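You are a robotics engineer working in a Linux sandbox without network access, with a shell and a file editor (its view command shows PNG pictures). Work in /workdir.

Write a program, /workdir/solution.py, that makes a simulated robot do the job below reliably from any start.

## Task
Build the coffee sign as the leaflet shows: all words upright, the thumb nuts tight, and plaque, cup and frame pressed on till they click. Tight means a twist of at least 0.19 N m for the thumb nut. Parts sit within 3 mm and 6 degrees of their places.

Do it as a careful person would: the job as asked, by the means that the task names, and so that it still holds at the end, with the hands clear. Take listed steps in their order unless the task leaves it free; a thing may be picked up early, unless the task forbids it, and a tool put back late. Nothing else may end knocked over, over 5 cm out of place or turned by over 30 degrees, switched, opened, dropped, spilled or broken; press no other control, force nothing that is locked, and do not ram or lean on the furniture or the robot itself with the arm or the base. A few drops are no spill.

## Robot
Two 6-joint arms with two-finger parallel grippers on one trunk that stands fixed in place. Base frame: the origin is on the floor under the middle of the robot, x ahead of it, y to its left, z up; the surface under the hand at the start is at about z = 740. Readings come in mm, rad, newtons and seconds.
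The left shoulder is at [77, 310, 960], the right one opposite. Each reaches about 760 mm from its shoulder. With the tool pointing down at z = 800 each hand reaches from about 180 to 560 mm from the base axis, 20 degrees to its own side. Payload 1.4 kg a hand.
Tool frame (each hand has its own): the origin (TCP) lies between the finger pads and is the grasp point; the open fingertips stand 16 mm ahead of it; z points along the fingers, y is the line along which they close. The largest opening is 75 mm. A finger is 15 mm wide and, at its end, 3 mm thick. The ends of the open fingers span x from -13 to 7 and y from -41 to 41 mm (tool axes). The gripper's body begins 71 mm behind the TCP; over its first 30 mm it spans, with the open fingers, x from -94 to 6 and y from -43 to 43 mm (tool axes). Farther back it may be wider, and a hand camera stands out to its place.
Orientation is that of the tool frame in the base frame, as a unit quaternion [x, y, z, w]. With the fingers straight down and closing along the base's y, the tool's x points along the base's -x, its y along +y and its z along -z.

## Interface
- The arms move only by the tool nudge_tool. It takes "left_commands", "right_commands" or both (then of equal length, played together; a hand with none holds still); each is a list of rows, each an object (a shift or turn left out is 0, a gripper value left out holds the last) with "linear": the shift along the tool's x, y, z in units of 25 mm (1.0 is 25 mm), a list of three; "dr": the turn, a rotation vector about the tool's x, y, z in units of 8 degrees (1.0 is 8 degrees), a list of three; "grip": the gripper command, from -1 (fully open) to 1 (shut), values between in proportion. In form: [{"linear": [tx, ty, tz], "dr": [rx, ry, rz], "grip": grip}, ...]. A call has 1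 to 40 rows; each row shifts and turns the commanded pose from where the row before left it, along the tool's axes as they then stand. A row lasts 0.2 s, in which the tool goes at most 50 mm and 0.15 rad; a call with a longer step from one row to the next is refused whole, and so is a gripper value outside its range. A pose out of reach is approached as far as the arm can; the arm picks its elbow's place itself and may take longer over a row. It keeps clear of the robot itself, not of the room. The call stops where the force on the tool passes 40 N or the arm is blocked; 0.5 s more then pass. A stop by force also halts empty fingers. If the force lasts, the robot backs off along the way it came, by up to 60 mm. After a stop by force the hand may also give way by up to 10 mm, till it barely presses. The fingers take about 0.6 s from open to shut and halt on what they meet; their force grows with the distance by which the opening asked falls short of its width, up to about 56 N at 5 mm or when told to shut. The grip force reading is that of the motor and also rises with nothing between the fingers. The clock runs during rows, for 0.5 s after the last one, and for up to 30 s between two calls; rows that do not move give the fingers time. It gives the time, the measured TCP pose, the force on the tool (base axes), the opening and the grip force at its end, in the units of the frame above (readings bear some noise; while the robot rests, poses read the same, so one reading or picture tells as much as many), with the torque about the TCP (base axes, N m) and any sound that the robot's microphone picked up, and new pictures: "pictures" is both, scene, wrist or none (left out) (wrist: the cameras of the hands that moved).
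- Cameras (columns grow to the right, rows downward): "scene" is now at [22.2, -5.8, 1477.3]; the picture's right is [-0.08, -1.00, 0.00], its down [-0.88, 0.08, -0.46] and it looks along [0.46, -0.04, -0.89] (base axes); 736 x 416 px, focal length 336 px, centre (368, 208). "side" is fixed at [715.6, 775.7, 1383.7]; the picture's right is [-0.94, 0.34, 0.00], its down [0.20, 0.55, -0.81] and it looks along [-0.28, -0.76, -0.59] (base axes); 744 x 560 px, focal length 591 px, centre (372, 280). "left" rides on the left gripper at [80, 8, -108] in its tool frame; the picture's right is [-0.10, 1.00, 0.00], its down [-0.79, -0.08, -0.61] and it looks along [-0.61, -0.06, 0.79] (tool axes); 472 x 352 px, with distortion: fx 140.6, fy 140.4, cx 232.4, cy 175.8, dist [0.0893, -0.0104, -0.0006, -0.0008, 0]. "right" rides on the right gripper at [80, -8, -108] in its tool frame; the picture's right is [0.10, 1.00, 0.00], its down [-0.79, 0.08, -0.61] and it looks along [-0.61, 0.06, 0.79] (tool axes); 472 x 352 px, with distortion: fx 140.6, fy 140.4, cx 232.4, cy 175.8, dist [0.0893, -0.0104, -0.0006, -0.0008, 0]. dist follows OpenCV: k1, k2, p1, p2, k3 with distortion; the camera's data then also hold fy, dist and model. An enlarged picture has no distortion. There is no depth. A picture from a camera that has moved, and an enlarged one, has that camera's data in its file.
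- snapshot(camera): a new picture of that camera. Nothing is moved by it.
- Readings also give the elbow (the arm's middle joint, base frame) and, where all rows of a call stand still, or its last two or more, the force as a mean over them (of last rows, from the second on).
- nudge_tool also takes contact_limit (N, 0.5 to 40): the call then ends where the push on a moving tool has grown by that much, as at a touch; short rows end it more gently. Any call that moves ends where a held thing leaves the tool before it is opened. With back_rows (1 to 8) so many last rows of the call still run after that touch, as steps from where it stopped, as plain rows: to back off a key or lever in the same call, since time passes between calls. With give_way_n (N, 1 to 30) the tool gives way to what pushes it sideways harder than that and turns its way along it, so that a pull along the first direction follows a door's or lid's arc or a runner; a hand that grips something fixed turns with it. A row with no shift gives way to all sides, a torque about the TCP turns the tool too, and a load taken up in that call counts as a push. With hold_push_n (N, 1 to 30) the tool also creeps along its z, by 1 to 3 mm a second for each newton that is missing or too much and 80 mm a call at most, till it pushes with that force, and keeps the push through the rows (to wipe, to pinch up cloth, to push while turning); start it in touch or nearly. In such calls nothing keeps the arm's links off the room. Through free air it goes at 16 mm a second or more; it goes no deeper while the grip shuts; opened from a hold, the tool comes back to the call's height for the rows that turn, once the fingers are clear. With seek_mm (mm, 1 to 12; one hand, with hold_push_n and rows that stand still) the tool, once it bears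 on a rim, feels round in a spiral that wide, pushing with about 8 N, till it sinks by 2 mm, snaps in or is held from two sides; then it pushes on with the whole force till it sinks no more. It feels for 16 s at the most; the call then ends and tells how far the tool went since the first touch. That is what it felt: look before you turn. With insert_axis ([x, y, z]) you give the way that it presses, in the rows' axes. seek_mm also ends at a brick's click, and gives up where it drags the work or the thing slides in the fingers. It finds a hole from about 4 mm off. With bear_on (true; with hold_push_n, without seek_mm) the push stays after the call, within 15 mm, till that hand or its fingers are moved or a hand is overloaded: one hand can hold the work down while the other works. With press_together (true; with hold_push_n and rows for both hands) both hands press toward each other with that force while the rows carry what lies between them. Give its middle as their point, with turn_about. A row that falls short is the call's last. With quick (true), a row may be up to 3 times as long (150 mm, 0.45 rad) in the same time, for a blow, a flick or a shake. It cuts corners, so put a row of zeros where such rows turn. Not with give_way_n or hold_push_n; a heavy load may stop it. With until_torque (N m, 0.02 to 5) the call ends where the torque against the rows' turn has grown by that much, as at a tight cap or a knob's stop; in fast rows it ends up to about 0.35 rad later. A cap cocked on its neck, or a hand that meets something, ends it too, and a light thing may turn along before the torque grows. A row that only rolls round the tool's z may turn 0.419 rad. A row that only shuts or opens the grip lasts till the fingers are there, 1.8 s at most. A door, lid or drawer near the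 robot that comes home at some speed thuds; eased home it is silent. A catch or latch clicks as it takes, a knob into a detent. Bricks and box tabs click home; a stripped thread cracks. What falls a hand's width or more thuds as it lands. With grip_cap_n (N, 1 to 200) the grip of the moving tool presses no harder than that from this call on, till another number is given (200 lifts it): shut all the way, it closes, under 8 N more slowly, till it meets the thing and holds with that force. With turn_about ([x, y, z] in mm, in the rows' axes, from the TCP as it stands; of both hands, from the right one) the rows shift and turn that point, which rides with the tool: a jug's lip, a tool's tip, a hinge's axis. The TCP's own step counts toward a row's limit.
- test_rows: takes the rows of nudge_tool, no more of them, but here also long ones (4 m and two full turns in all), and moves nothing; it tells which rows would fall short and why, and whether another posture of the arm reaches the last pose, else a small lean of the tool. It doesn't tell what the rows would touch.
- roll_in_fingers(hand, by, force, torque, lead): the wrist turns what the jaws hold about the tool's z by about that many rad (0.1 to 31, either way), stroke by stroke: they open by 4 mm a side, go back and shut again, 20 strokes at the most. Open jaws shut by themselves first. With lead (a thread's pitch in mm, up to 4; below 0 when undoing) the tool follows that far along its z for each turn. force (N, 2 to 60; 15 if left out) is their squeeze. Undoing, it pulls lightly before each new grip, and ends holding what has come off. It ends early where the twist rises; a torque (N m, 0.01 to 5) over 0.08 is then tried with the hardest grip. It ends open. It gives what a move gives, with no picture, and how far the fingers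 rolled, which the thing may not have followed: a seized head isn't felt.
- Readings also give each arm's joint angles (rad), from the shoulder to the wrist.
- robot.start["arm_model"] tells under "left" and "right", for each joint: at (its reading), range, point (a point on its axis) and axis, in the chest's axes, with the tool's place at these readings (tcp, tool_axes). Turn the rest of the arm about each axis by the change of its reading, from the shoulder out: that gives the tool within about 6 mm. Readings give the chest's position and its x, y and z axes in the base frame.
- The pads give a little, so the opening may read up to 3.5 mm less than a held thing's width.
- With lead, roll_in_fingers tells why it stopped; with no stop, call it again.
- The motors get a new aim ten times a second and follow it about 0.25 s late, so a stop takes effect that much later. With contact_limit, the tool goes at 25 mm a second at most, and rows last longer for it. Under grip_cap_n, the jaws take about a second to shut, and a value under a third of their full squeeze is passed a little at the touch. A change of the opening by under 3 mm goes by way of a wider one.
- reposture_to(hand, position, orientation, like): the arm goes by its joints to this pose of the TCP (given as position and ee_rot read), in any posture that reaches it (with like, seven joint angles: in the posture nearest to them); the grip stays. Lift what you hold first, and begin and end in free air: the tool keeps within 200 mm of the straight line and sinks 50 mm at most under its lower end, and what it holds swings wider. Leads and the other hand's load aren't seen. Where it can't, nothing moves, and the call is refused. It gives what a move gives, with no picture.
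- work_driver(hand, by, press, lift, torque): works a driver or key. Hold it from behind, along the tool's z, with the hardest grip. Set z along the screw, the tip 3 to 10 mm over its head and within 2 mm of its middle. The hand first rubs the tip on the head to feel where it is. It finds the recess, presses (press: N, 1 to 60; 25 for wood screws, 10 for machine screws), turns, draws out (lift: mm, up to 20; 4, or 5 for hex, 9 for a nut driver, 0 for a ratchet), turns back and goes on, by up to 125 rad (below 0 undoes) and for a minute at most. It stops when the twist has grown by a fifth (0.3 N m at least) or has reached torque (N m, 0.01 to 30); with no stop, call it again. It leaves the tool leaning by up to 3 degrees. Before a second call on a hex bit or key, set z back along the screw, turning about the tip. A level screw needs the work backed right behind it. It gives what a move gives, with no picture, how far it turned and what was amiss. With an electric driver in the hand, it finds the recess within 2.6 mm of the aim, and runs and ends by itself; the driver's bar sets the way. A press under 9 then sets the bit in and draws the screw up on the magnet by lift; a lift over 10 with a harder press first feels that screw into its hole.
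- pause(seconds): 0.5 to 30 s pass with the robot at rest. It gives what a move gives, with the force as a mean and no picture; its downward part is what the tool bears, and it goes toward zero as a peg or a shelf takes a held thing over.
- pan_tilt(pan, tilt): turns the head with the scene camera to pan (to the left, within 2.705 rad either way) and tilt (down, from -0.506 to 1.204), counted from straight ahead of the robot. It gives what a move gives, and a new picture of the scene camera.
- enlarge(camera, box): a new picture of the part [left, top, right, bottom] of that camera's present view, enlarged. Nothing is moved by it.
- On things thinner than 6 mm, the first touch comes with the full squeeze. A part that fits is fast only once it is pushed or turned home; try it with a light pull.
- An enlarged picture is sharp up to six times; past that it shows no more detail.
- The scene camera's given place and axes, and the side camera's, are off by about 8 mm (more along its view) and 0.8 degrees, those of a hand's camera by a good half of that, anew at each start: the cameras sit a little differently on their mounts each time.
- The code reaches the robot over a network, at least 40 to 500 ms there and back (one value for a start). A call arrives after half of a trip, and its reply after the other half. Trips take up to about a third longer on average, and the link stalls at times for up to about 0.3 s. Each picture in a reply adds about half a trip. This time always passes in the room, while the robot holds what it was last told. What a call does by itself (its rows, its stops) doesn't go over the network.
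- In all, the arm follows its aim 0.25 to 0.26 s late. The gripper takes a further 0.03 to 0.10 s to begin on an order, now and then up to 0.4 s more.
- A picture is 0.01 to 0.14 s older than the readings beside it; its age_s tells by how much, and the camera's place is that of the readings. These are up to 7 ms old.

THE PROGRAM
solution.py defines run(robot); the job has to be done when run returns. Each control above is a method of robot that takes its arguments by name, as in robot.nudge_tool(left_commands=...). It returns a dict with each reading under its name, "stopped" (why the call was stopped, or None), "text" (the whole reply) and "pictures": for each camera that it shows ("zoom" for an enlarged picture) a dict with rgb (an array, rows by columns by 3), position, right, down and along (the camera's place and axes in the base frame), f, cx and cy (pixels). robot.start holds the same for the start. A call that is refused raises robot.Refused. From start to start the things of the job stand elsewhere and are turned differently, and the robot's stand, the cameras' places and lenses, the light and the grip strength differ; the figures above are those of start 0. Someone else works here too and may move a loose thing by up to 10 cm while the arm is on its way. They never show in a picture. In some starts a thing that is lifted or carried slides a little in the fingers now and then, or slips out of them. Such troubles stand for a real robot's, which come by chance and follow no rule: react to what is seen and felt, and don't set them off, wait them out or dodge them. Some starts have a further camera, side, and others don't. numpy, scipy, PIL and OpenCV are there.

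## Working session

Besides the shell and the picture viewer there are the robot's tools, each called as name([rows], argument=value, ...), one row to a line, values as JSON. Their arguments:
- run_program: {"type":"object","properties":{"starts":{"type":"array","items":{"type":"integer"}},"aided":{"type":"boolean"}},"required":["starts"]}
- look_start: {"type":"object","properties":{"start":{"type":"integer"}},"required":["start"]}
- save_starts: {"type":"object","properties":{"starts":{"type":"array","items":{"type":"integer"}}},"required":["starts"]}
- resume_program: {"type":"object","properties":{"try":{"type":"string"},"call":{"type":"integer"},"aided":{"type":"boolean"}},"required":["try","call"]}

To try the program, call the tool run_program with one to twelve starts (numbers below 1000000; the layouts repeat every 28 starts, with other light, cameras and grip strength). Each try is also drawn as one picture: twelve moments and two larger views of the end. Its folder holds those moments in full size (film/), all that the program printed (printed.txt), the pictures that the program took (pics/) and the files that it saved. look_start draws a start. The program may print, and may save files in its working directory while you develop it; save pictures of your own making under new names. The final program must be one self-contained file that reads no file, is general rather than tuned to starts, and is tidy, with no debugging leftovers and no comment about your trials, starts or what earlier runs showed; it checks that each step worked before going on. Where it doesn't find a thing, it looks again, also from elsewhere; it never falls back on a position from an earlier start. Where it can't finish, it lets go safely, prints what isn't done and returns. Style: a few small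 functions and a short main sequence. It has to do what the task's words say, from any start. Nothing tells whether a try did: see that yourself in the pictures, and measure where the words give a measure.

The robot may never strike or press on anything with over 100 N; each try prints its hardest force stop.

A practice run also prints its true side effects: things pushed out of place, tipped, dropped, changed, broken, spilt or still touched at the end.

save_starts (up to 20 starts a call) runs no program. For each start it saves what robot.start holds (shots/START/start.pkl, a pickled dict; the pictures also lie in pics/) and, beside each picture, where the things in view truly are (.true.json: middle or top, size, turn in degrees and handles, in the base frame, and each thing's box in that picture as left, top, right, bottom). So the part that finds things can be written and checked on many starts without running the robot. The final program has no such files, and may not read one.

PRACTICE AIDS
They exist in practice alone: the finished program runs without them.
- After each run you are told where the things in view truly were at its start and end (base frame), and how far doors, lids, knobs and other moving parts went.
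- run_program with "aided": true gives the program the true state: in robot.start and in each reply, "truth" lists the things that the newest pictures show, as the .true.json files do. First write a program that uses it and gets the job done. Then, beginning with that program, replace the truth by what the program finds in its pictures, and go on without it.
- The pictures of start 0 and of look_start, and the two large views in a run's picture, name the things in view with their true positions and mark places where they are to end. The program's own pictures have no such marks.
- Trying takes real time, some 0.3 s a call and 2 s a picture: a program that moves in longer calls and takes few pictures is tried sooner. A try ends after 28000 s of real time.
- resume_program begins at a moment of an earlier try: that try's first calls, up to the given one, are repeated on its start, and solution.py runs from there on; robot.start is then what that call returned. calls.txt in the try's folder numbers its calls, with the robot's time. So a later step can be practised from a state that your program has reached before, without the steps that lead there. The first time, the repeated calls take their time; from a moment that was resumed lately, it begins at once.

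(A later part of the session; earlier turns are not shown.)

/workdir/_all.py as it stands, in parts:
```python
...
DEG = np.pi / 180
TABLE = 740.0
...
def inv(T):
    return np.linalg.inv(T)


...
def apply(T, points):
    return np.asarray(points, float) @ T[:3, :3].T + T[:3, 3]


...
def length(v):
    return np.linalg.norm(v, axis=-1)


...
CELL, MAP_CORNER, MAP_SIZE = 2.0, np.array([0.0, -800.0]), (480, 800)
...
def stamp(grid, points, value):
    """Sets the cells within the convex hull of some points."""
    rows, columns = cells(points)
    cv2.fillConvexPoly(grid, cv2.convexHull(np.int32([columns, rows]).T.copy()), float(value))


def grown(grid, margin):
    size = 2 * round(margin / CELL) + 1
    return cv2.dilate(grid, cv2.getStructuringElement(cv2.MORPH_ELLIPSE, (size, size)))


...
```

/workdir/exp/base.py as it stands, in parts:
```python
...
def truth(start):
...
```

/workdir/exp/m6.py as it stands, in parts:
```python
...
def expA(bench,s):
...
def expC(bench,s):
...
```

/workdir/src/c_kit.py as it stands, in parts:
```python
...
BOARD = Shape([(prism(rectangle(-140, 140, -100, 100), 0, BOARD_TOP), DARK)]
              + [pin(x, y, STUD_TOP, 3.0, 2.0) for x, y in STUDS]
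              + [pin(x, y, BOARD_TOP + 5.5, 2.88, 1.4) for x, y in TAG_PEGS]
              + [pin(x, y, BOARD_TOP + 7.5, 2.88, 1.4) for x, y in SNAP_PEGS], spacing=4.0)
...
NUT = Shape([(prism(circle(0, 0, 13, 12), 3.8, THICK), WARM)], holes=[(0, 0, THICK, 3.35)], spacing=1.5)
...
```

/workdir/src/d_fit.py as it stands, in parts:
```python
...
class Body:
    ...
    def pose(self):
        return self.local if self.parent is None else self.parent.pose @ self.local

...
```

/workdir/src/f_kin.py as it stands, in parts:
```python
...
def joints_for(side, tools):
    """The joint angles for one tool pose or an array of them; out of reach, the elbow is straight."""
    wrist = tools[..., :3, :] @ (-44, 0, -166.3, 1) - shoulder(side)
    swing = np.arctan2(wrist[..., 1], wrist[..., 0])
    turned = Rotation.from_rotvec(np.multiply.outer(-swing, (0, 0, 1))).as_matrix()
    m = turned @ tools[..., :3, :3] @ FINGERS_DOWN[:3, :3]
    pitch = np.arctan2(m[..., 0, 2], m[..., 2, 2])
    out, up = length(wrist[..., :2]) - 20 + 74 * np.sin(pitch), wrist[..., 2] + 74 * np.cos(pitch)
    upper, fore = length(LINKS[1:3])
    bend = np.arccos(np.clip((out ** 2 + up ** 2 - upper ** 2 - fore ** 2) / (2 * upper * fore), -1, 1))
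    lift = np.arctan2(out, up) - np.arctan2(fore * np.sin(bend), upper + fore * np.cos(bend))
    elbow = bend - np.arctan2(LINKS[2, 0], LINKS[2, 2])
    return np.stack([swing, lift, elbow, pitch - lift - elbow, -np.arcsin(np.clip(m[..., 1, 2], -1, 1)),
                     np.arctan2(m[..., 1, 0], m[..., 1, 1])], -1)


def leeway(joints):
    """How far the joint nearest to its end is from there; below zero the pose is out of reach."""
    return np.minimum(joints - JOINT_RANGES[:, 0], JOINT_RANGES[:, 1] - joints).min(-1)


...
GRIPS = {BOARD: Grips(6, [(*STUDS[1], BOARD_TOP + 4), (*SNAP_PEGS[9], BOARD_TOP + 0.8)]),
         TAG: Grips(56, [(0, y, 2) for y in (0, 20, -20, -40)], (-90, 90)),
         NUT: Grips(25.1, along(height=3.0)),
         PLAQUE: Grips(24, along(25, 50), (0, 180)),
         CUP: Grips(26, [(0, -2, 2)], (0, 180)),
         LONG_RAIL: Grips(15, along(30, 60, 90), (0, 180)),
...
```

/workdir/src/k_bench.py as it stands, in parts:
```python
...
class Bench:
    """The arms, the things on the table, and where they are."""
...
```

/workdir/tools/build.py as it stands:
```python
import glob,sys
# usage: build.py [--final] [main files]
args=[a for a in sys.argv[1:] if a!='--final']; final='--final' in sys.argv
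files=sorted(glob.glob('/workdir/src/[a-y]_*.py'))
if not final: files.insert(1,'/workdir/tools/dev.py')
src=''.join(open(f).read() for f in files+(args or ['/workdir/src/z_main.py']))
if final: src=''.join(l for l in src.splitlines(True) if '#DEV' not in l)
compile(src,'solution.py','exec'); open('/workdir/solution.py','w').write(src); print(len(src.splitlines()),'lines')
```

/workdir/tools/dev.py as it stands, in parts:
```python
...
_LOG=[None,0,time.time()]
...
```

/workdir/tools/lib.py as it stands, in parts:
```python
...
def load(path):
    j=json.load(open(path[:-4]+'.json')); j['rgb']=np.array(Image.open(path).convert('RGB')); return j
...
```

```bash
cd /workdir && python3 - <<'E'
s=open('src/f_kin.py').read()
a=s.index("    turned = Rotation"); b=s.index("    out, up =")
s=s[:a]+'''    x, y, z = np.moveaxis(tools[..., :3, :3] * (-1, 1, -1), (-2, -1), (0, 1))
    x, y = np.cos(swing) * x + np.sin(swing) * y, np.cos(swing) * y - np.sin(swing) * x
    pitch = np.arctan2(x[2], z[2])
'''+s[b:]
s=s.replace('''-np.arcsin(np.clip(m[..., 1, 2], -1, 1)),
                     np.arctan2(m[..., 1, 0], m[..., 1, 1])], -1)''','''-np.arcsin(np.clip(y[2], -1, 1)),
                     np.arctan2(y[0], y[1])], -1)''')
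open('src/f_kin.py','w').write(s)
E
cat > tools/mock.py <<'E'
class Fake:
    Refused=KeyError
    def __init__(s,st):
        s.start=pickle.load(open(f'/workdir/shots/{st%28}/start.pkl','rb')); s.r={k:v for k,v in s.start.items() if k!='pictures'}; s.n=0; s.rows=0; s.worst=9
        s.T={h:pose(s.r[h+'_position'],Rotation.from_quat(s.r[h+'_ee_rot']).as_rotvec()) for h in('left','right')}
    def nudge_tool(s,**kw):
        s.n+=1; s.r=dict(s.r,stopped=None,text='')
        for h,side in(('left',1),('right',-1)):
            arm=s.bench.arms[side<0]
            for row in kw.get(h+'_commands',[]):
                s.rows+=1; l=np.array(row.get('linear',[0,0,0]))*25; r=np.array(row.get('dr',[0,0,0]))*8*DEG; assert length(l)<50 and length(r)<.15,(l,r)
                s.T[h]=s.T[h]@pose(l,r); s.worst=min(s.worst,leeway(joints_for(side,s.T[h])))
                if 'grip' in row:
                    w=(1-row['grip'])*37.5
                    if w==0:
                        tip=apply(s.T[h],(0,0,12)); near=[t for t in s.bench.things if any((f@np.r_[apply(inv(t.pose),tip),1]).max()<1 for f in t.shape.faces)]
                        if near: w=max(GRIPS[t.shape].width for t in near)
                    s.r[h+'_opening']=w
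            s.r[h+'_position']=s.T[h][:3,3]; s.r[h+'_ee_rot']=Rotation.from_matrix(s.T[h][:3,:3]).as_quat(); s.r[h+'_ft_force']=[0,0,0]
            if arm.held:
                z=(s.T[h]@arm.held.local)[2,3]-TABLE; d=(31 if arm.held.shape is NUT else 14)-z
                if d>0: s.r[h+'_ft_force']=[0,0,d*8]; s.r['text']='heard: snap'
        return s.r
def mock_bench(st):
    r=Fake(st); b=r.bench=Bench(r); b.things=truth(st); b.board=[t for t in b.things if t.shape is BOARD][0]
    g=np.zeros(MAP_SIZE,np.uint8); stamp(g,np.vstack([apply(t.pose,t.shape.corners) for t in b.things]),1); b.tabletop=grown(g,10)>0; b.tabletop[300:]=0
    b.look=lambda *a,**k:None
    return b
E
cat > exp/t8.py <<'E'
exec(open('/workdir/tools/lib.py').read()); exec(open('exp/base.py').read()); exec(open('tools/mock.py').read()); exec(open('exp/m6.py').read())
checkpoint=lambda *a:0
expC(mock_bench(10),10)
import io; _LOG[0]=io.StringIO(); expA(mock_bench(8),8); print(_LOG[0].getvalue()[:1300])
E
OMP_NUM_THREADS=1 python3 exp/t8.py 2>&1 | cut -c1-160;python3 tools/build.py exp/base.py exp/m6.py
```

```text
stopover 1.02 1.79
pick short0 right [334. -52.  73.] [1. 0.] 0.0
 gripped 15.0 [0 0 0] [ 0. -0.  0.  0. -0.  0.]
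put short0 [ 496. -288.    0.]
  in hand [0. 0. 0. 0. 0. 0.]
stopover 0.01 1.83
pick nut1 left [366.  94. -68.] [0.97 0.26] 0.0
 gripped 25.1 [0 0 0] [ 0. -0. -0. -0.  0. -0.]
put nut1 [400. 416.   0.]
  in hand [-0. -0.  0.  0. -0. -0.]
pick board0 left [557.  72. -93.] [-4.12 52.88] -37.0
 gripped 6.0 [0 0 0] [ 0.  0. -0. -0.  0. -0.]
  dragged 0 [483.03  73.34 774.69] F [0 0 0] [0.   0.02 0.02] 6.0 
[430.  72. 740.  -0.  -0. -93.] [430.  72. 740.  -0.  -0. -93.]
-44.0
  press 0 [697.54 432.52 768.42] F [0 0 0] [0.   0.02 0.02] 0.0 
  drag 0 [627.54 432.52 768.42] F [0 0 0] [0.   0.02 0.02] 0.0 
[634. 435. 740.   0.   0. 156.] [634. 435. 740.   0.   0. 156.]
fetch tag0 0.0 0.0 0.0
pick tag0 left [320. 468. -95.] [0. 1.] 0.0
 gripped 56.0 [0 0 0] [ 0. -0. -0.  0. -0. -0.]
  in hand [0. 0. 0. 0. 0. 0.]
 miss [-0. -0. 10. -0. -0. -0.]
  in hand [0. 0. 0. 0. 0. 0.]
 miss [-0.  0. -0. -0. -0. -0.]
  pressed 2 [ 0.  0. -2. -0. -0. -0.] [ 0.  0. 16.] heard: snap
  eased 0 [ 0.  0. -2. -0. -0. -0.] F [ 0.  0. 16.] [0.03 0.   0.01] 56.0 heard: snap
fetch nut0 0.0 0.0 0.0
pick nut0 left [296. 278.  26.] [0.97 0.26] 0.0
 gripped 25.1 [0 0 0] [ 0.  0. -0.  0. -0. -0.]
  in hand [ 0. -0.  0.  0. -0. -0.]
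 miss [ 0.  0. 10. -0. -0. -0.]
  in hand [ 0. -0.  0.  0. -0. -0.]
 miss [ 0.  0. -0. -0. -0.  0.]
  pressed 2 [-0. -0. -2. -0. -0. -0.] [ 0.  0. 16.] heard: snap
  eased 0 [-0.  0. -2.  0. -0. -0.] F [ 0.  0. 16.] [0.03 0.   0.01] 25.1 heard: snap
stroke left 180.0 -10.0
nut [-78.  57.  31.   0.   0. 150.] board [444.  61. -96.]
turn 180.0 [0 0 0] [0.03 0.   0.01] heard: snapheard: snap
nut [-78.  57.  31.   0.   0. 150.] board [444.  61. -96.]
turn 180.0 [0 0 0] [0.03 0.   0.01] heard: snapheard: snap
nut [-78.  57.  31.   0.   0. 150.] board [444.  61. -96.]
turn 180.0 [0 0 0] [0.03 0.   0.01] heard: snapheard: snap
nut [-78.  57.  31.   0.   0. 150.] board [444.  61. -96.]
turn 180.0 [0 0 0] [0.03 0.   0.01] heard: snapheard: snap
nut [-78. 
1098 lines
```

```bash
cd /workdir && wc -l src/*.py exp/*.py tools/* && cat src/a_geom.py src/b_shape.py src/c_kit.py
```

```text
   73 src/a_geom.py
   79 src/b_shape.py
   30 src/c_kit.py
  212 src/d_fit.py
   96 src/f_kin.py
  139 src/g_arm.py
   29 src/h_map.py
  116 src/k_bench.py
   78 src/m_plan.py
  101 src/p_act.py
   55 exp/base.py
   25 exp/fk.py
   33 exp/geo0.py
   43 exp/m1.py
   33 exp/m2.py
   19 exp/m3.py
   27 exp/m4.py
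   75 exp/m5.py
   61 exp/m6.py
   13 exp/t1.py
   52 exp/t2.py
    9 exp/t3.py
   26 exp/t4.py
   28 exp/t5.py
   12 exp/t6.py
   11 exp/t7.py
    4 exp/t8.py
    8 tools/build.py
   29 tools/dev.py
    4 tools/lg
   27 tools/lib.py
   28 tools/mock.py
   12 tools/mont.py
 1587 total
"""Builds the coffee tag sign: tags, thumb nuts, plaque, cup and frame, in the leaflet's order.

Everything is located by fitting the edges of simple solid models to enlarged pictures.
Lengths are in mm, angles in rad, poses are 4 x 4 matrices.
"""
import itertools

import cv2
import numpy as np
from scipy import linalg, ndimage
from scipy.spatial import ConvexHull
from scipy.spatial.transform import Rotation

DEG = np.pi / 180
TABLE = 740.0


class Failure(Exception):
    """A step did not work."""


# ---------------------------------------------------------------- poses

def pose(shift=(0, 0, 0), turn=(0, 0, 0)):
    T = np.eye(4)
    T[:3, :3] = Rotation.from_rotvec(turn).as_matrix()
    T[:3, 3] = shift
    return T


def flat(x, y, yaw=0.0, z=TABLE):
    return pose((x, y, z), (0, 0, yaw))


def inv(T):
    return np.linalg.inv(T)


def twist(T):
    """A pose as six numbers: its shift and its rotation vector."""
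    return np.r_[T[:3, 3], Rotation.from_matrix(T[:3, :3]).as_rotvec()]


def untwist(six):
    return pose(six[:3], six[3:])


def apply(T, points):
    return np.asarray(points, float) @ T[:3, :3].T + T[:3, 3]


def raised(T, height):
    return pose((0, 0, height)) @ T


def yaw_of(T):
    return np.arctan2(T[1, 0], T[0, 0])


def adjoint(T):
    """Takes a small motion from the axes of a pose to the axes that the pose is given in."""
    R = T[:3, :3]
    return np.block([[R, np.cross(T[:3, 3], R.T).T], [0 * R, R]])


def unit(v):
    return v / (np.linalg.norm(v, axis=-1, keepdims=True) + 1e-12)


def length(v):
    return np.linalg.norm(v, axis=-1)


# ---------------------------------------------------------------- solid models

WARM, DARK, LIGHT, PLAIN, FINGER = range(5)     # how a surface differs from what is seen behind it


def circle(x, y, radius, corners=16):
    angles = np.arange(corners) * 2 * np.pi / corners
    return np.c_[x + radius * np.cos(angles), y + radius * np.sin(angles)]


def rectangle(x0, x1, y0, y1):
    return np.array([(x0, y0), (x1, y0), (x1, y1), (x0, y1)], float)


def prism(outline, *heights):
    return np.array([(x, y, z) for z in heights for x, y in outline], float)


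def hull_edges(corners):
    """The edges of a convex solid: both ends and the normals of the two faces that meet there."""
    hull = ConvexHull(corners)
    for face, neighbours in enumerate(hull.neighbors):
        for k, other in enumerate(neighbours):
            normals = hull.equations[[face, other], :3]
            if face < other and normals[0] @ normals[1] < 0.9999:
                yield (*corners[np.delete(hull.simplices[face], k)], *normals[np.argsort(-normals[:, 2])])


def hole_edges(x, y, z, radius):
    rim = prism(circle(x, y, radius, 24), z)
    for a, b in zip(rim, np.roll(rim, 1, axis=0)):
        yield a, b, np.array([0, 0, 1.0]), unit(np.array([x, y, z]) - (a + b) / 2)


class Shape:
    """Convex solids, each given as (corners, shade), with round holes; keeps points along their edges."""

    def __init__(self, solids, holes=(), spacing=2.0):
        edges = [(edge, shade, k) for k, (corners, shade) in enumerate(solids) for edge in hull_edges(corners)]
        edges += [(edge, LIGHT, -1) for hole in holes for edge in hole_edges(*hole)]
        rows = []
        for (a, b, upper, lower), shade, k in edges:
            count = max(1, round(length(b - a) / spacing))
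            rows += [np.r_[a + (b - a) * (i + 0.5) / count, (b - a) / count, upper, lower, shade, k]
                     for i in range(count)]
        rows = np.array(rows)
        self.points, self.steps, self.upper, self.lower = np.split(rows[:, :12], 4, axis=1)
        self.shade, self.solid = rows[:, 12:].T.astype(int)
        self.solids = [corners for corners, _ in solids]
        self.faces = [np.unique(ConvexHull(corners).equations.round(5), axis=0) for corners in self.solids]
        self.corners = np.vstack(self.solids)
        self.outline = self.corners[ConvexHull(self.corners[:, :2]).vertices, :2]

    def hides(self, eye, points, margin):
        """Which points lie behind the shape, grown by the margin, as seen from the eye."""
        hidden = np.zeros(len(points), bool)
        rays = eye - points
        for corners, faces in zip(self.solids, self.faces):
            middle = corners.mean(0)
            near = np.flatnonzero(length(np.cross(middle - points, unit(rays)))
                                  < length(corners - middle).max() + 2 * abs(margin))
            gap = points[near] @ faces[:, :3].T + faces[:, 3] - margin
            rate = rays[near] @ faces[:, :3].T + 1e-9
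            enter = np.where(rate < 0, -gap / rate, 0).max(1, initial=0)
            leave = np.where(rate > 0, -gap / rate, 1).min(1, initial=1)
            hidden[near] |= enter < leave
        return hidden

    def edges_seen(self, eye):
        """The edge points that show from the eye, and whether each lies on the shape's outline."""
        rays = eye - self.points
        upper, lower = (rays * self.upper).sum(1) > 0, (rays * self.lower).sum(1) > 0
        sharp = (self.upper * self.lower).sum(1) < 0.5
        seen = np.flatnonzero((upper != lower) | (upper & sharp))
        beside = self.points[seen] + (0.7, 0.7, -0.15) * unit(self.upper[seen] + self.lower[seen])
        seen = seen[np.where(self.solid[seen] < 0, upper[seen], ~self.hides(eye, beside, -0.05))]
        return seen, (upper != lower)[seen]


# ---------------------------------------------------------------- the kit

BOARD_TOP, STUD_TOP, TAG_THICK, THICK = 14.0, 37.0, 10.4, 13.6
STUDS = [(x, 57.0) for x in (-78.0, 0, 78.0)]
TAG_PEGS = [(x, -20.0) for x, _ in STUDS]
SNAP_PEGS = ([(sx * 100.0, sy * 92.7) for sx in (-1, 1) for sy in (-1, 1)]
             + [(sx * 132.7, sy * 55.0) for sx in (-1, 1) for sy in (-1, 1)]
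             + [(-77.0, -62.0), (13.0, -62.0), (71.0, -60.0), (85.0, -60.0)])
TAG_HOLE = 38.0


def pin(x, y, top, radius, tip):
    return np.r_[prism(circle(x, y, radius), BOARD_TOP, top - 1.7), prism(circle(x, y, tip), top)], WARM


BOARD = Shape([(prism(rectangle(-140, 140, -100, 100), 0, BOARD_TOP), DARK)]
              + [pin(x, y, STUD_TOP, 3.0, 2.0) for x, y in STUDS]
              + [pin(x, y, BOARD_TOP + 5.5, 2.88, 1.4) for x, y in TAG_PEGS]
              + [pin(x, y, BOARD_TOP + 7.5, 2.88, 1.4) for x, y in SNAP_PEGS], spacing=4.0)
TAG = Shape([(prism([(-28, -54), (28, -54), (28, 30), (12, 54), (-12, 54), (-28, 30)], 0, TAG_THICK), WARM)],
            holes=[(0, TAG_HOLE, TAG_THICK, 3.55)])
NUT = Shape([(prism(circle(0, 0, 13, 12), 3.8, THICK), WARM)], holes=[(0, 0, THICK, 3.35)], spacing=1.5)
PLAQUE = Shape([(prism(rectangle(-68, 68, -12, 12), 0, THICK), LIGHT)])
CUP = Shape([(prism(rectangle(-14, 14, -11, 11), 0, THICK), WARM),
             (prism(rectangle(-19.4, 19.4, -15, -11), 0, THICK), WARM),
             (prism(circle(18.6, 2, 7.3, 24), 0, THICK), WARM)], holes=[(18.6, 2, THICK, 4.0)], spacing=1.5)
LONG_RAIL = Shape([(prism(rectangle(-140, 140, -7.45, 7.45), 0, 14), WARM)], spacing=2.5)
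SHORT_RAIL = Shape([(prism(rectangle(-84.7, 84.7, -7.45, 7.45), 0, 14), WARM)], spacing=2.5)
```

```bash
cd /workdir && cat src/d_fit.py src/f_kin.py
```

```text
# ---------------------------------------------------------------- fitting models to pictures

class Body:
    """Something with a pose, relative to its parent if it has one, and maybe with a shape."""

    def __init__(self, local, shape=None, parent=None, name=""):
        self.local, self.shape, self.parent, self.name = local, shape, parent, name

    @property
    def pose(self):
        return self.local if self.parent is None else self.parent.pose @ self.local

    def attach(self, parent):
        self.local, self.parent = (self.pose if parent is None else inv(parent.pose) @ self.pose), parent

    def rides_on(self, other):
        return self is other or (self.parent is not None and self.parent.rides_on(other))


def camera_pose(picture):
    T = np.eye(4)
    T[:3, :3] = Rotation.from_matrix(np.c_[picture["right"], picture["down"], picture["along"]]).as_matrix()
    T[:3, 3] = picture["position"]
    return T


def sample(image, pixels):
    """The image's values at a two-dimensional array of pixel positions."""
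    return cv2.remap(image, pixels.astype(np.float32), None, cv2.INTER_LINEAR, borderMode=cv2.BORDER_REPLICATE)


class View:
    """An undistorted picture together with the body of the camera that took it."""

    def __init__(self, picture, camera):
        self.camera, self.f, self.screens = camera, picture["f"], []
        self.centre = np.array([picture["cx"], picture["cy"]]) - 0.5
        self.image = cv2.GaussianBlur(np.float32(picture["rgb"]), (0, 0), 0.7)
        self.size = np.array(self.image.shape[1::-1])

    def project(self, points):
        p = apply(inv(self.camera.pose), points)
        return self.f * p[..., :2] / np.maximum(p[..., 2:], 1e-3) + self.centre

    def contains(self, pixels, border=4):
        return ((pixels > border) & (pixels < self.size - 1 - border)).all(-1)


def warmth(colour):
    return np.log((colour[..., 0] + 12) / (colour[..., 2] + 12))


def lightness(colour):
    return np.log(colour.mean(-1) + 12)


class Trace:
    """A body's visible edge points in one view, each with the picture's edges that lie across it."""

    def __init__(self, view, body, others):
        self.view, self.body = view, body
        shape, T, eye = body.shape, body.pose, view.camera.pose[:3, 3]
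        seen, outer = shape.edges_seen(apply(inv(T), eye))
        points = apply(T, shape.points[seen])
        keep = view.contains(view.project(points))
        for other in others:
            if other is not body and keep.any():
                back = inv(other.pose)
                keep[keep] = ~other.shape.hides(apply(back, eye), apply(back, points[keep]), 0.4)
        seen, outer, points = seen[keep], outer[keep], points[keep]
        self.seen, self.pixels = seen, view.project(points)
        along = view.project(points + shape.steps[seen] @ T[:3, :3].T) - self.pixels
        self.span = np.minimum(length(along), 8)
        outward = np.where(outer[:, None] & (shape.solid[seen, None] >= 0),
                           shape.lower[seen] + shape.upper[seen], shape.lower[seen])
        outward = view.project(points + 0.1 * outward @ T[:3, :3].T) - self.pixels
        self.across = unit(along) @ np.array([[0, 1], [-1, 0]])
        self.across *= np.where((self.across * outward).sum(1) < 0, -1, 1)[:, None]
        self.span *= np.where(shape.shade[seen] == DARK, np.where(shape.points[seen, 2] < 1, 0.1, 0.5), 1)
        self.span *= outer | (shape.shade[seen] != FINGER)
        self.shade = np.where(outer | (shape.solid[seen] < 0), shape.shade[seen], PLAIN)

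    def find_edges(self, reach):
        """Sets offsets and merits: where the strongest few edges cross each point's normal, and how good they are."""
        steps = np.arange(-reach, reach + 1.0)
        line = self.pixels[:, None] + steps[:, None] * self.across[:, None]
        side = (self.across @ np.array([[0, 1.2], [-1.2, 0]]))[:, None]
        colour = sum(sample(self.view.image, line + k * side) for k in (-1, 0, 1)) / 3
        slope = length(np.gradient(colour, axis=1))
        inner, outer = np.roll(colour, 2, axis=1), np.roll(colour, -2, axis=1)
        warmer, lighter = warmth(inner) - warmth(outer), lightness(inner) - lightness(outer)
        cue = np.choose(self.shade[:, None],
                        [warmer / 0.08, 0.7 - lighter, np.maximum(lighter, warmer) / 0.08, 0.7 + lighter, 1])
        contrast = (slope - np.minimum(np.roll(slope, 3, axis=1), np.roll(slope, -3, axis=1))) / (length(colour) + 40)
        merit = contrast ** 2 / (contrast ** 2 + 0.03 ** 2) * np.clip(cue, 0.15, 1)
        merit *= (slope == ndimage.maximum_filter1d(slope, 5, axis=1)) & (abs(steps) < reach - 1)
        before, after = np.roll(slope, 1, axis=1), np.roll(slope, -1, axis=1)
        fine = np.clip(0.5 * (after - before) / np.maximum(2 * slope - before - after, 1e-6), -0.5, 0.5)
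        best = np.argsort(-merit, axis=1)[:, :5]
        self.offsets = np.take_along_axis(steps + fine, best, axis=1)
        self.merits = np.take_along_axis(merit, best, axis=1)

    def points(self):
        return apply(self.body.pose, self.body.shape.points[self.seen])

    def match(self, blur):
        """For each point the distance to its likeliest edge (px), and the belief that it has one."""
        moved = ((self.view.project(self.points()) - self.pixels) * self.across).sum(1)
        gaps = self.offsets - moved[:, None]
        odds = self.merits * np.exp(-0.5 * (gaps / blur) ** 2)
        best = np.arange(len(gaps)), odds.argmax(1)
        return gaps[best], odds[best] / (odds[best] + 0.15) * 1.15

    def slopes(self, mover, way):
        """How far each point goes along a way in the picture (px) for each of a body's six small motions."""
        sign = self.body.rides_on(mover) - self.view.camera.rides_on(mover)
        if not sign:
            return np.zeros((len(way), 6))
        camera, points = self.view.camera.pose, self.points()
        p = apply(inv(camera), points)
        pull = np.c_[way, -(way * p[:, :2]).sum(1) / p[:, 2]] * self.view.f / p[:, 2:]
        pull = pull @ camera[:3, :3].T @ mover.pose[:3, :3]
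        return sign * np.c_[pull, np.cross(apply(inv(mover.pose), points), pull)]


def traces_of(views, bodies, screens):
    traces = [Trace(view, body, [*bodies, *screens, *view.screens]) for view in views for body in bodies]
    return [trace for trace in traces if len(trace.seen)]


def search(view, bodies, mover, doubt, screens=()):
    """Coarse alignment: tries many poses of one body and keeps that whose outlines part the colours best."""
    traces = [t for t in traces_of([view], bodies, screens) if t.body.rides_on(mover) != view.camera.rides_on(mover)]
    if not traces:
        return
    pixels, across, shade, span = (np.concatenate([getattr(t, key) for t in traces])
                                   for key in ("pixels", "across", "shade", "span"))
    flow = np.stack([np.vstack([t.slopes(mover, way + 0 * t.pixels) for t in traces]) for way in np.eye(2)], 1)
    random, root = np.random.default_rng(0), np.linalg.cholesky(doubt)
    odds = span * (shade != PLAIN) + 1e-6
    some = random.choice(len(odds), 250, p=odds / odds.sum())
    fields = np.dstack([warmth(view.image), lightness(view.image)])
    tries = random.normal(size=(4000, 6)) * 1.3
    for blur in (8, 8, 5, 5, 3, 3, 2, 1.5):
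        soft = cv2.GaussianBlur(fields, (0, 0), blur)
        moved = pixels[some] + np.einsum("pak,tk->tpa", flow[some] @ root, tries, optimize=True)
        steps = sample(soft, moved - blur * across[some]) - sample(soft, moved + blur * across[some])
        steps = np.tanh((steps * np.float32([(8, 0), (0, -4), (0, 4), (0, 0), (0, 4)])[shade[some]]).sum(2))
        scores = np.where(shade[some] == FINGER, abs(steps), steps).mean(1) - 0.004 * (tries ** 2).sum(1)
        best = tries[np.argsort(-scores)[:60]]
        parents, plus, minus = best[random.integers(len(best), size=(3, 1200))]
        tries = np.r_[best, parents + (plus - minus) * random.uniform(0, 0.7, (1200, 1))]
    mover.local = mover.local @ untwist(root @ best[0])


class Fit:
    """Moves the free bodies till the models' edges lie on the pictures' edges.

    free gives each body that may move the covariance (in its own axes) of its present pose;
    screens only hide things; reach is how far off the edges may be at first (px).
    """

    def __init__(self, views, bodies, free, screens=(), reach=12):
        self.free = list(free)
        self.priors = [body.local.copy() for body in free]
        self.information = self.firmness = linalg.block_diag(*map(inv, free.values()))
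        blur = reach / 2
        while True:
            self.traces = traces_of(views, bodies, screens)
            for trace in self.traces:
                trace.find_edges(int(2.5 * blur) + 4)
            for shrink in (1, 1, 0.8, 0.65, 0.5) if free else ():
                self.step(max(blur * shrink, 0.8))
            if blur <= 1.5:
                break
            blur = max(blur / 2.5, 1.0)

    def step(self, blur):
        drift = np.concatenate([twist(inv(prior) @ body.local) for prior, body in zip(self.priors, self.free)])
        self.information, pull = self.firmness, -self.firmness @ drift
        for trace in self.traces:
            gaps, belief = trace.match(blur)
            slopes = np.hstack([trace.slopes(body, trace.across) for body in self.free])
            weighted = slopes.T * belief * trace.span / (8 * blur ** 2)
            self.information, pull = self.information + weighted @ slopes, pull + weighted @ gaps
        for body, six in zip(self.free, np.linalg.solve(self.information, pull).reshape(-1, 6)):
            body.local = body.local @ untwist(six)

    def support(self, body, view=None):
        """The share of a body's visible edges that the pictures confirm."""
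        traces = [t for t in self.traces if t.body is body and view in (None, t.view)]
        return sum(t.match(1.0)[1] @ t.span for t in traces) / (sum(t.span.sum() for t in traces) + 10)

    def extent(self, body):
        """How long a body's visible edges are in the pictures (px)."""
        return sum(t.span.sum() for t in self.traces if t.body is body)

    def covariance(self, body):
        k = 6 * self.free.index(body)
        return np.linalg.inv(self.information)[k:k + 6, k:k + 6]


def spread(shift, turn):
    """The covariance of a pose that may be off by so many mm and degrees."""
    return np.diag(np.r_[np.ones(3) * shift, np.ones(3) * turn * DEG] ** 2)


def sliding(shift, turn):
    """The spread of a thing that lies flat on the table."""
    return spread((shift, shift, 0.001), (0.0001, 0.0001, turn))


# ---------------------------------------------------------------- kinematics

FINGERS_DOWN = np.diag([-1.0, 1, -1, 1])
JOINT_AXES = np.eye(3)[[2, 1, 1, 1, 0, 2]]
LINKS = np.array([(20, 0, 0), (0, 0, 264), (245, 0, 60), (0, 0, -74), (0, 0, 0), (-44, 0, -166.3)])
JOINT_RANGES = np.array([(-2.0, 2.0), (-1.53, 2.05), (-1.05, 1.48), (-3.1, -0.035), (-1.53, 1.53), (-2.05, 2.05)])


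def shoulder(side):
    return np.array([60, 300.0 * side, 960])


def link_poses(side, joints):
    """The frames of the six joints and of the tool. side is 1 for the left arm, -1 for the right."""
    frames, T = [], pose(shoulder(side))
    for axis, link, angle in zip(JOINT_AXES, LINKS, joints):
        frames.append(T @ pose(turn=axis * angle))
        T = frames[-1] @ pose(link)
    return frames + [T @ FINGERS_DOWN]


def joints_for(side, tools):
    """The joint angles for one tool pose or an array of them; out of reach, the elbow is straight."""
    wrist = tools[..., :3, :] @ (-44, 0, -166.3, 1) - shoulder(side)
    swing = np.arctan2(wrist[..., 1], wrist[..., 0])
    x, y, z = np.moveaxis(tools[..., :3, :3] * (-1, 1, -1), (-2, -1), (0, 1))
    x, y = np.cos(swing) * x + np.sin(swing) * y, np.cos(swing) * y - np.sin(swing) * x
    pitch = np.arctan2(x[2], z[2])
    out, up = length(wrist[..., :2]) - 20 + 74 * np.sin(pitch), wrist[..., 2] + 74 * np.cos(pitch)
    upper, fore = length(LINKS[1:3])
    bend = np.arccos(np.clip((out ** 2 + up ** 2 - upper ** 2 - fore ** 2) / (2 * upper * fore), -1, 1))
    lift = np.arctan2(out, up) - np.arctan2(fore * np.sin(bend), upper + fore * np.cos(bend))
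    elbow = bend - np.arctan2(LINKS[2, 0], LINKS[2, 2])
    return np.stack([swing, lift, elbow, pitch - lift - elbow, -np.arcsin(np.clip(y[2], -1, 1)),
                     np.arctan2(y[0], y[1])], -1)


def leeway(joints):
    """How far the joint nearest to its end is from there; below zero the pose is out of reach."""
    return np.minimum(joints - JOINT_RANGES[:, 0], JOINT_RANGES[:, 1] - joints).min(-1)


def finger_shapes(sign):
    """A finger's tip and the rest of it, with the pad at y = 0."""
    def solid(*levels):
        return np.vstack([prism(rectangle(back, 6.5, 0, sign * thick), z) for z, back, thick in levels]), FINGER
    return (Shape([solid((16, -4, 2.2), (-2, -21, 5.5))], spacing=1.0),
            Shape([solid((-2, -22, 6.5), (-42, -66, 31)), solid((-40, -93, 32), (-71, -93, 32))], spacing=9.0))


FINGERS = {sign: finger_shapes(sign) for sign in (-1, 1)}
PALM = Shape([(prism(rectangle(-94, 6, -46, 46), -56, -100), DARK), (prism(circle(-44, 0, 32, 8), -100, -170), DARK)],
             spacing=9.0)
STALK = Shape([(apply(pose((80, 0, -108), (0, -0.66, 0)), prism(rectangle(-14, 14, -22, 22), -28, 2)), DARK),
               (prism(rectangle(-20, 80, -14, 14), -110, -135), DARK)],
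              spacing=9.0)
LIMBS = {2: Shape([(np.vstack([prism(rectangle(x - 45, x + 45, -50, 50), z - 50, z + 50)
                               for x, z in ((0, 10), (245, 60))]), DARK)], spacing=99.0),
         4: Shape([(prism(circle(0, 0, 55, 8), -60, 60), DARK)], spacing=99.0)}


def hand_points(opening):
    """Points all over the hand, in the tool's axes."""
    fingers = [shape.points[::every] + (0, sign * opening / 2, 0)
               for sign, shapes in FINGERS.items() for shape, every in zip(shapes, (4, 1))]
    return np.vstack([*fingers, PALM.points[::3], STALK.points[::2]])


class Grips:
    """The ways to hold a thing between upright pads: tool poses in the thing's axes, and what each costs.

    places tell where the fingertips may go, the best first; the hand may lean about the line along which they close.
    """

    def __init__(self, width, places, yaws=range(15, 360, 30)):
        poses, costs = [], []
        for (x, y, z), yaw, lean in itertools.product(places, yaws, (28, 22, 12, 0, -10, -20, -29, -37, -44, -50)):
            tool = pose(turn=(0, lean * DEG, 0)) @ FINGERS_DOWN @ pose((-1, 0, -11))
            poses.append(flat(x, y, yaw * DEG, z - apply(tool, FINGERS[1][0].corners)[:, 2].min()) @ tool)
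            costs.append((lean / 25) ** 2 + (length(np.subtract((x, y), places[0][:2])) / 30) ** 2)
        self.width, self.poses, self.costs = width, np.array(poses), np.array(costs)


def along(*offsets, height=2.0):
    return [(0, 0, height)] + [(sign * offset, 0, height) for offset in offsets for sign in (-1, 1)]


GRIPS = {BOARD: Grips(6, [(*STUDS[1], BOARD_TOP + 4), (*SNAP_PEGS[9], BOARD_TOP + 0.8)]),
         TAG: Grips(56, [(0, y, 2) for y in (0, 20, -20, -40)], (-90, 90)),
         NUT: Grips(25.1, along(height=3.0)),
         PLAQUE: Grips(24, along(25, 50), (0, 180)),
         CUP: Grips(26, [(0, -2, 2)], (0, 180)),
         LONG_RAIL: Grips(15, along(30, 60, 90), (0, 180)),
         SHORT_RAIL: Grips(15, along(30, 60), (0, 180))}
```

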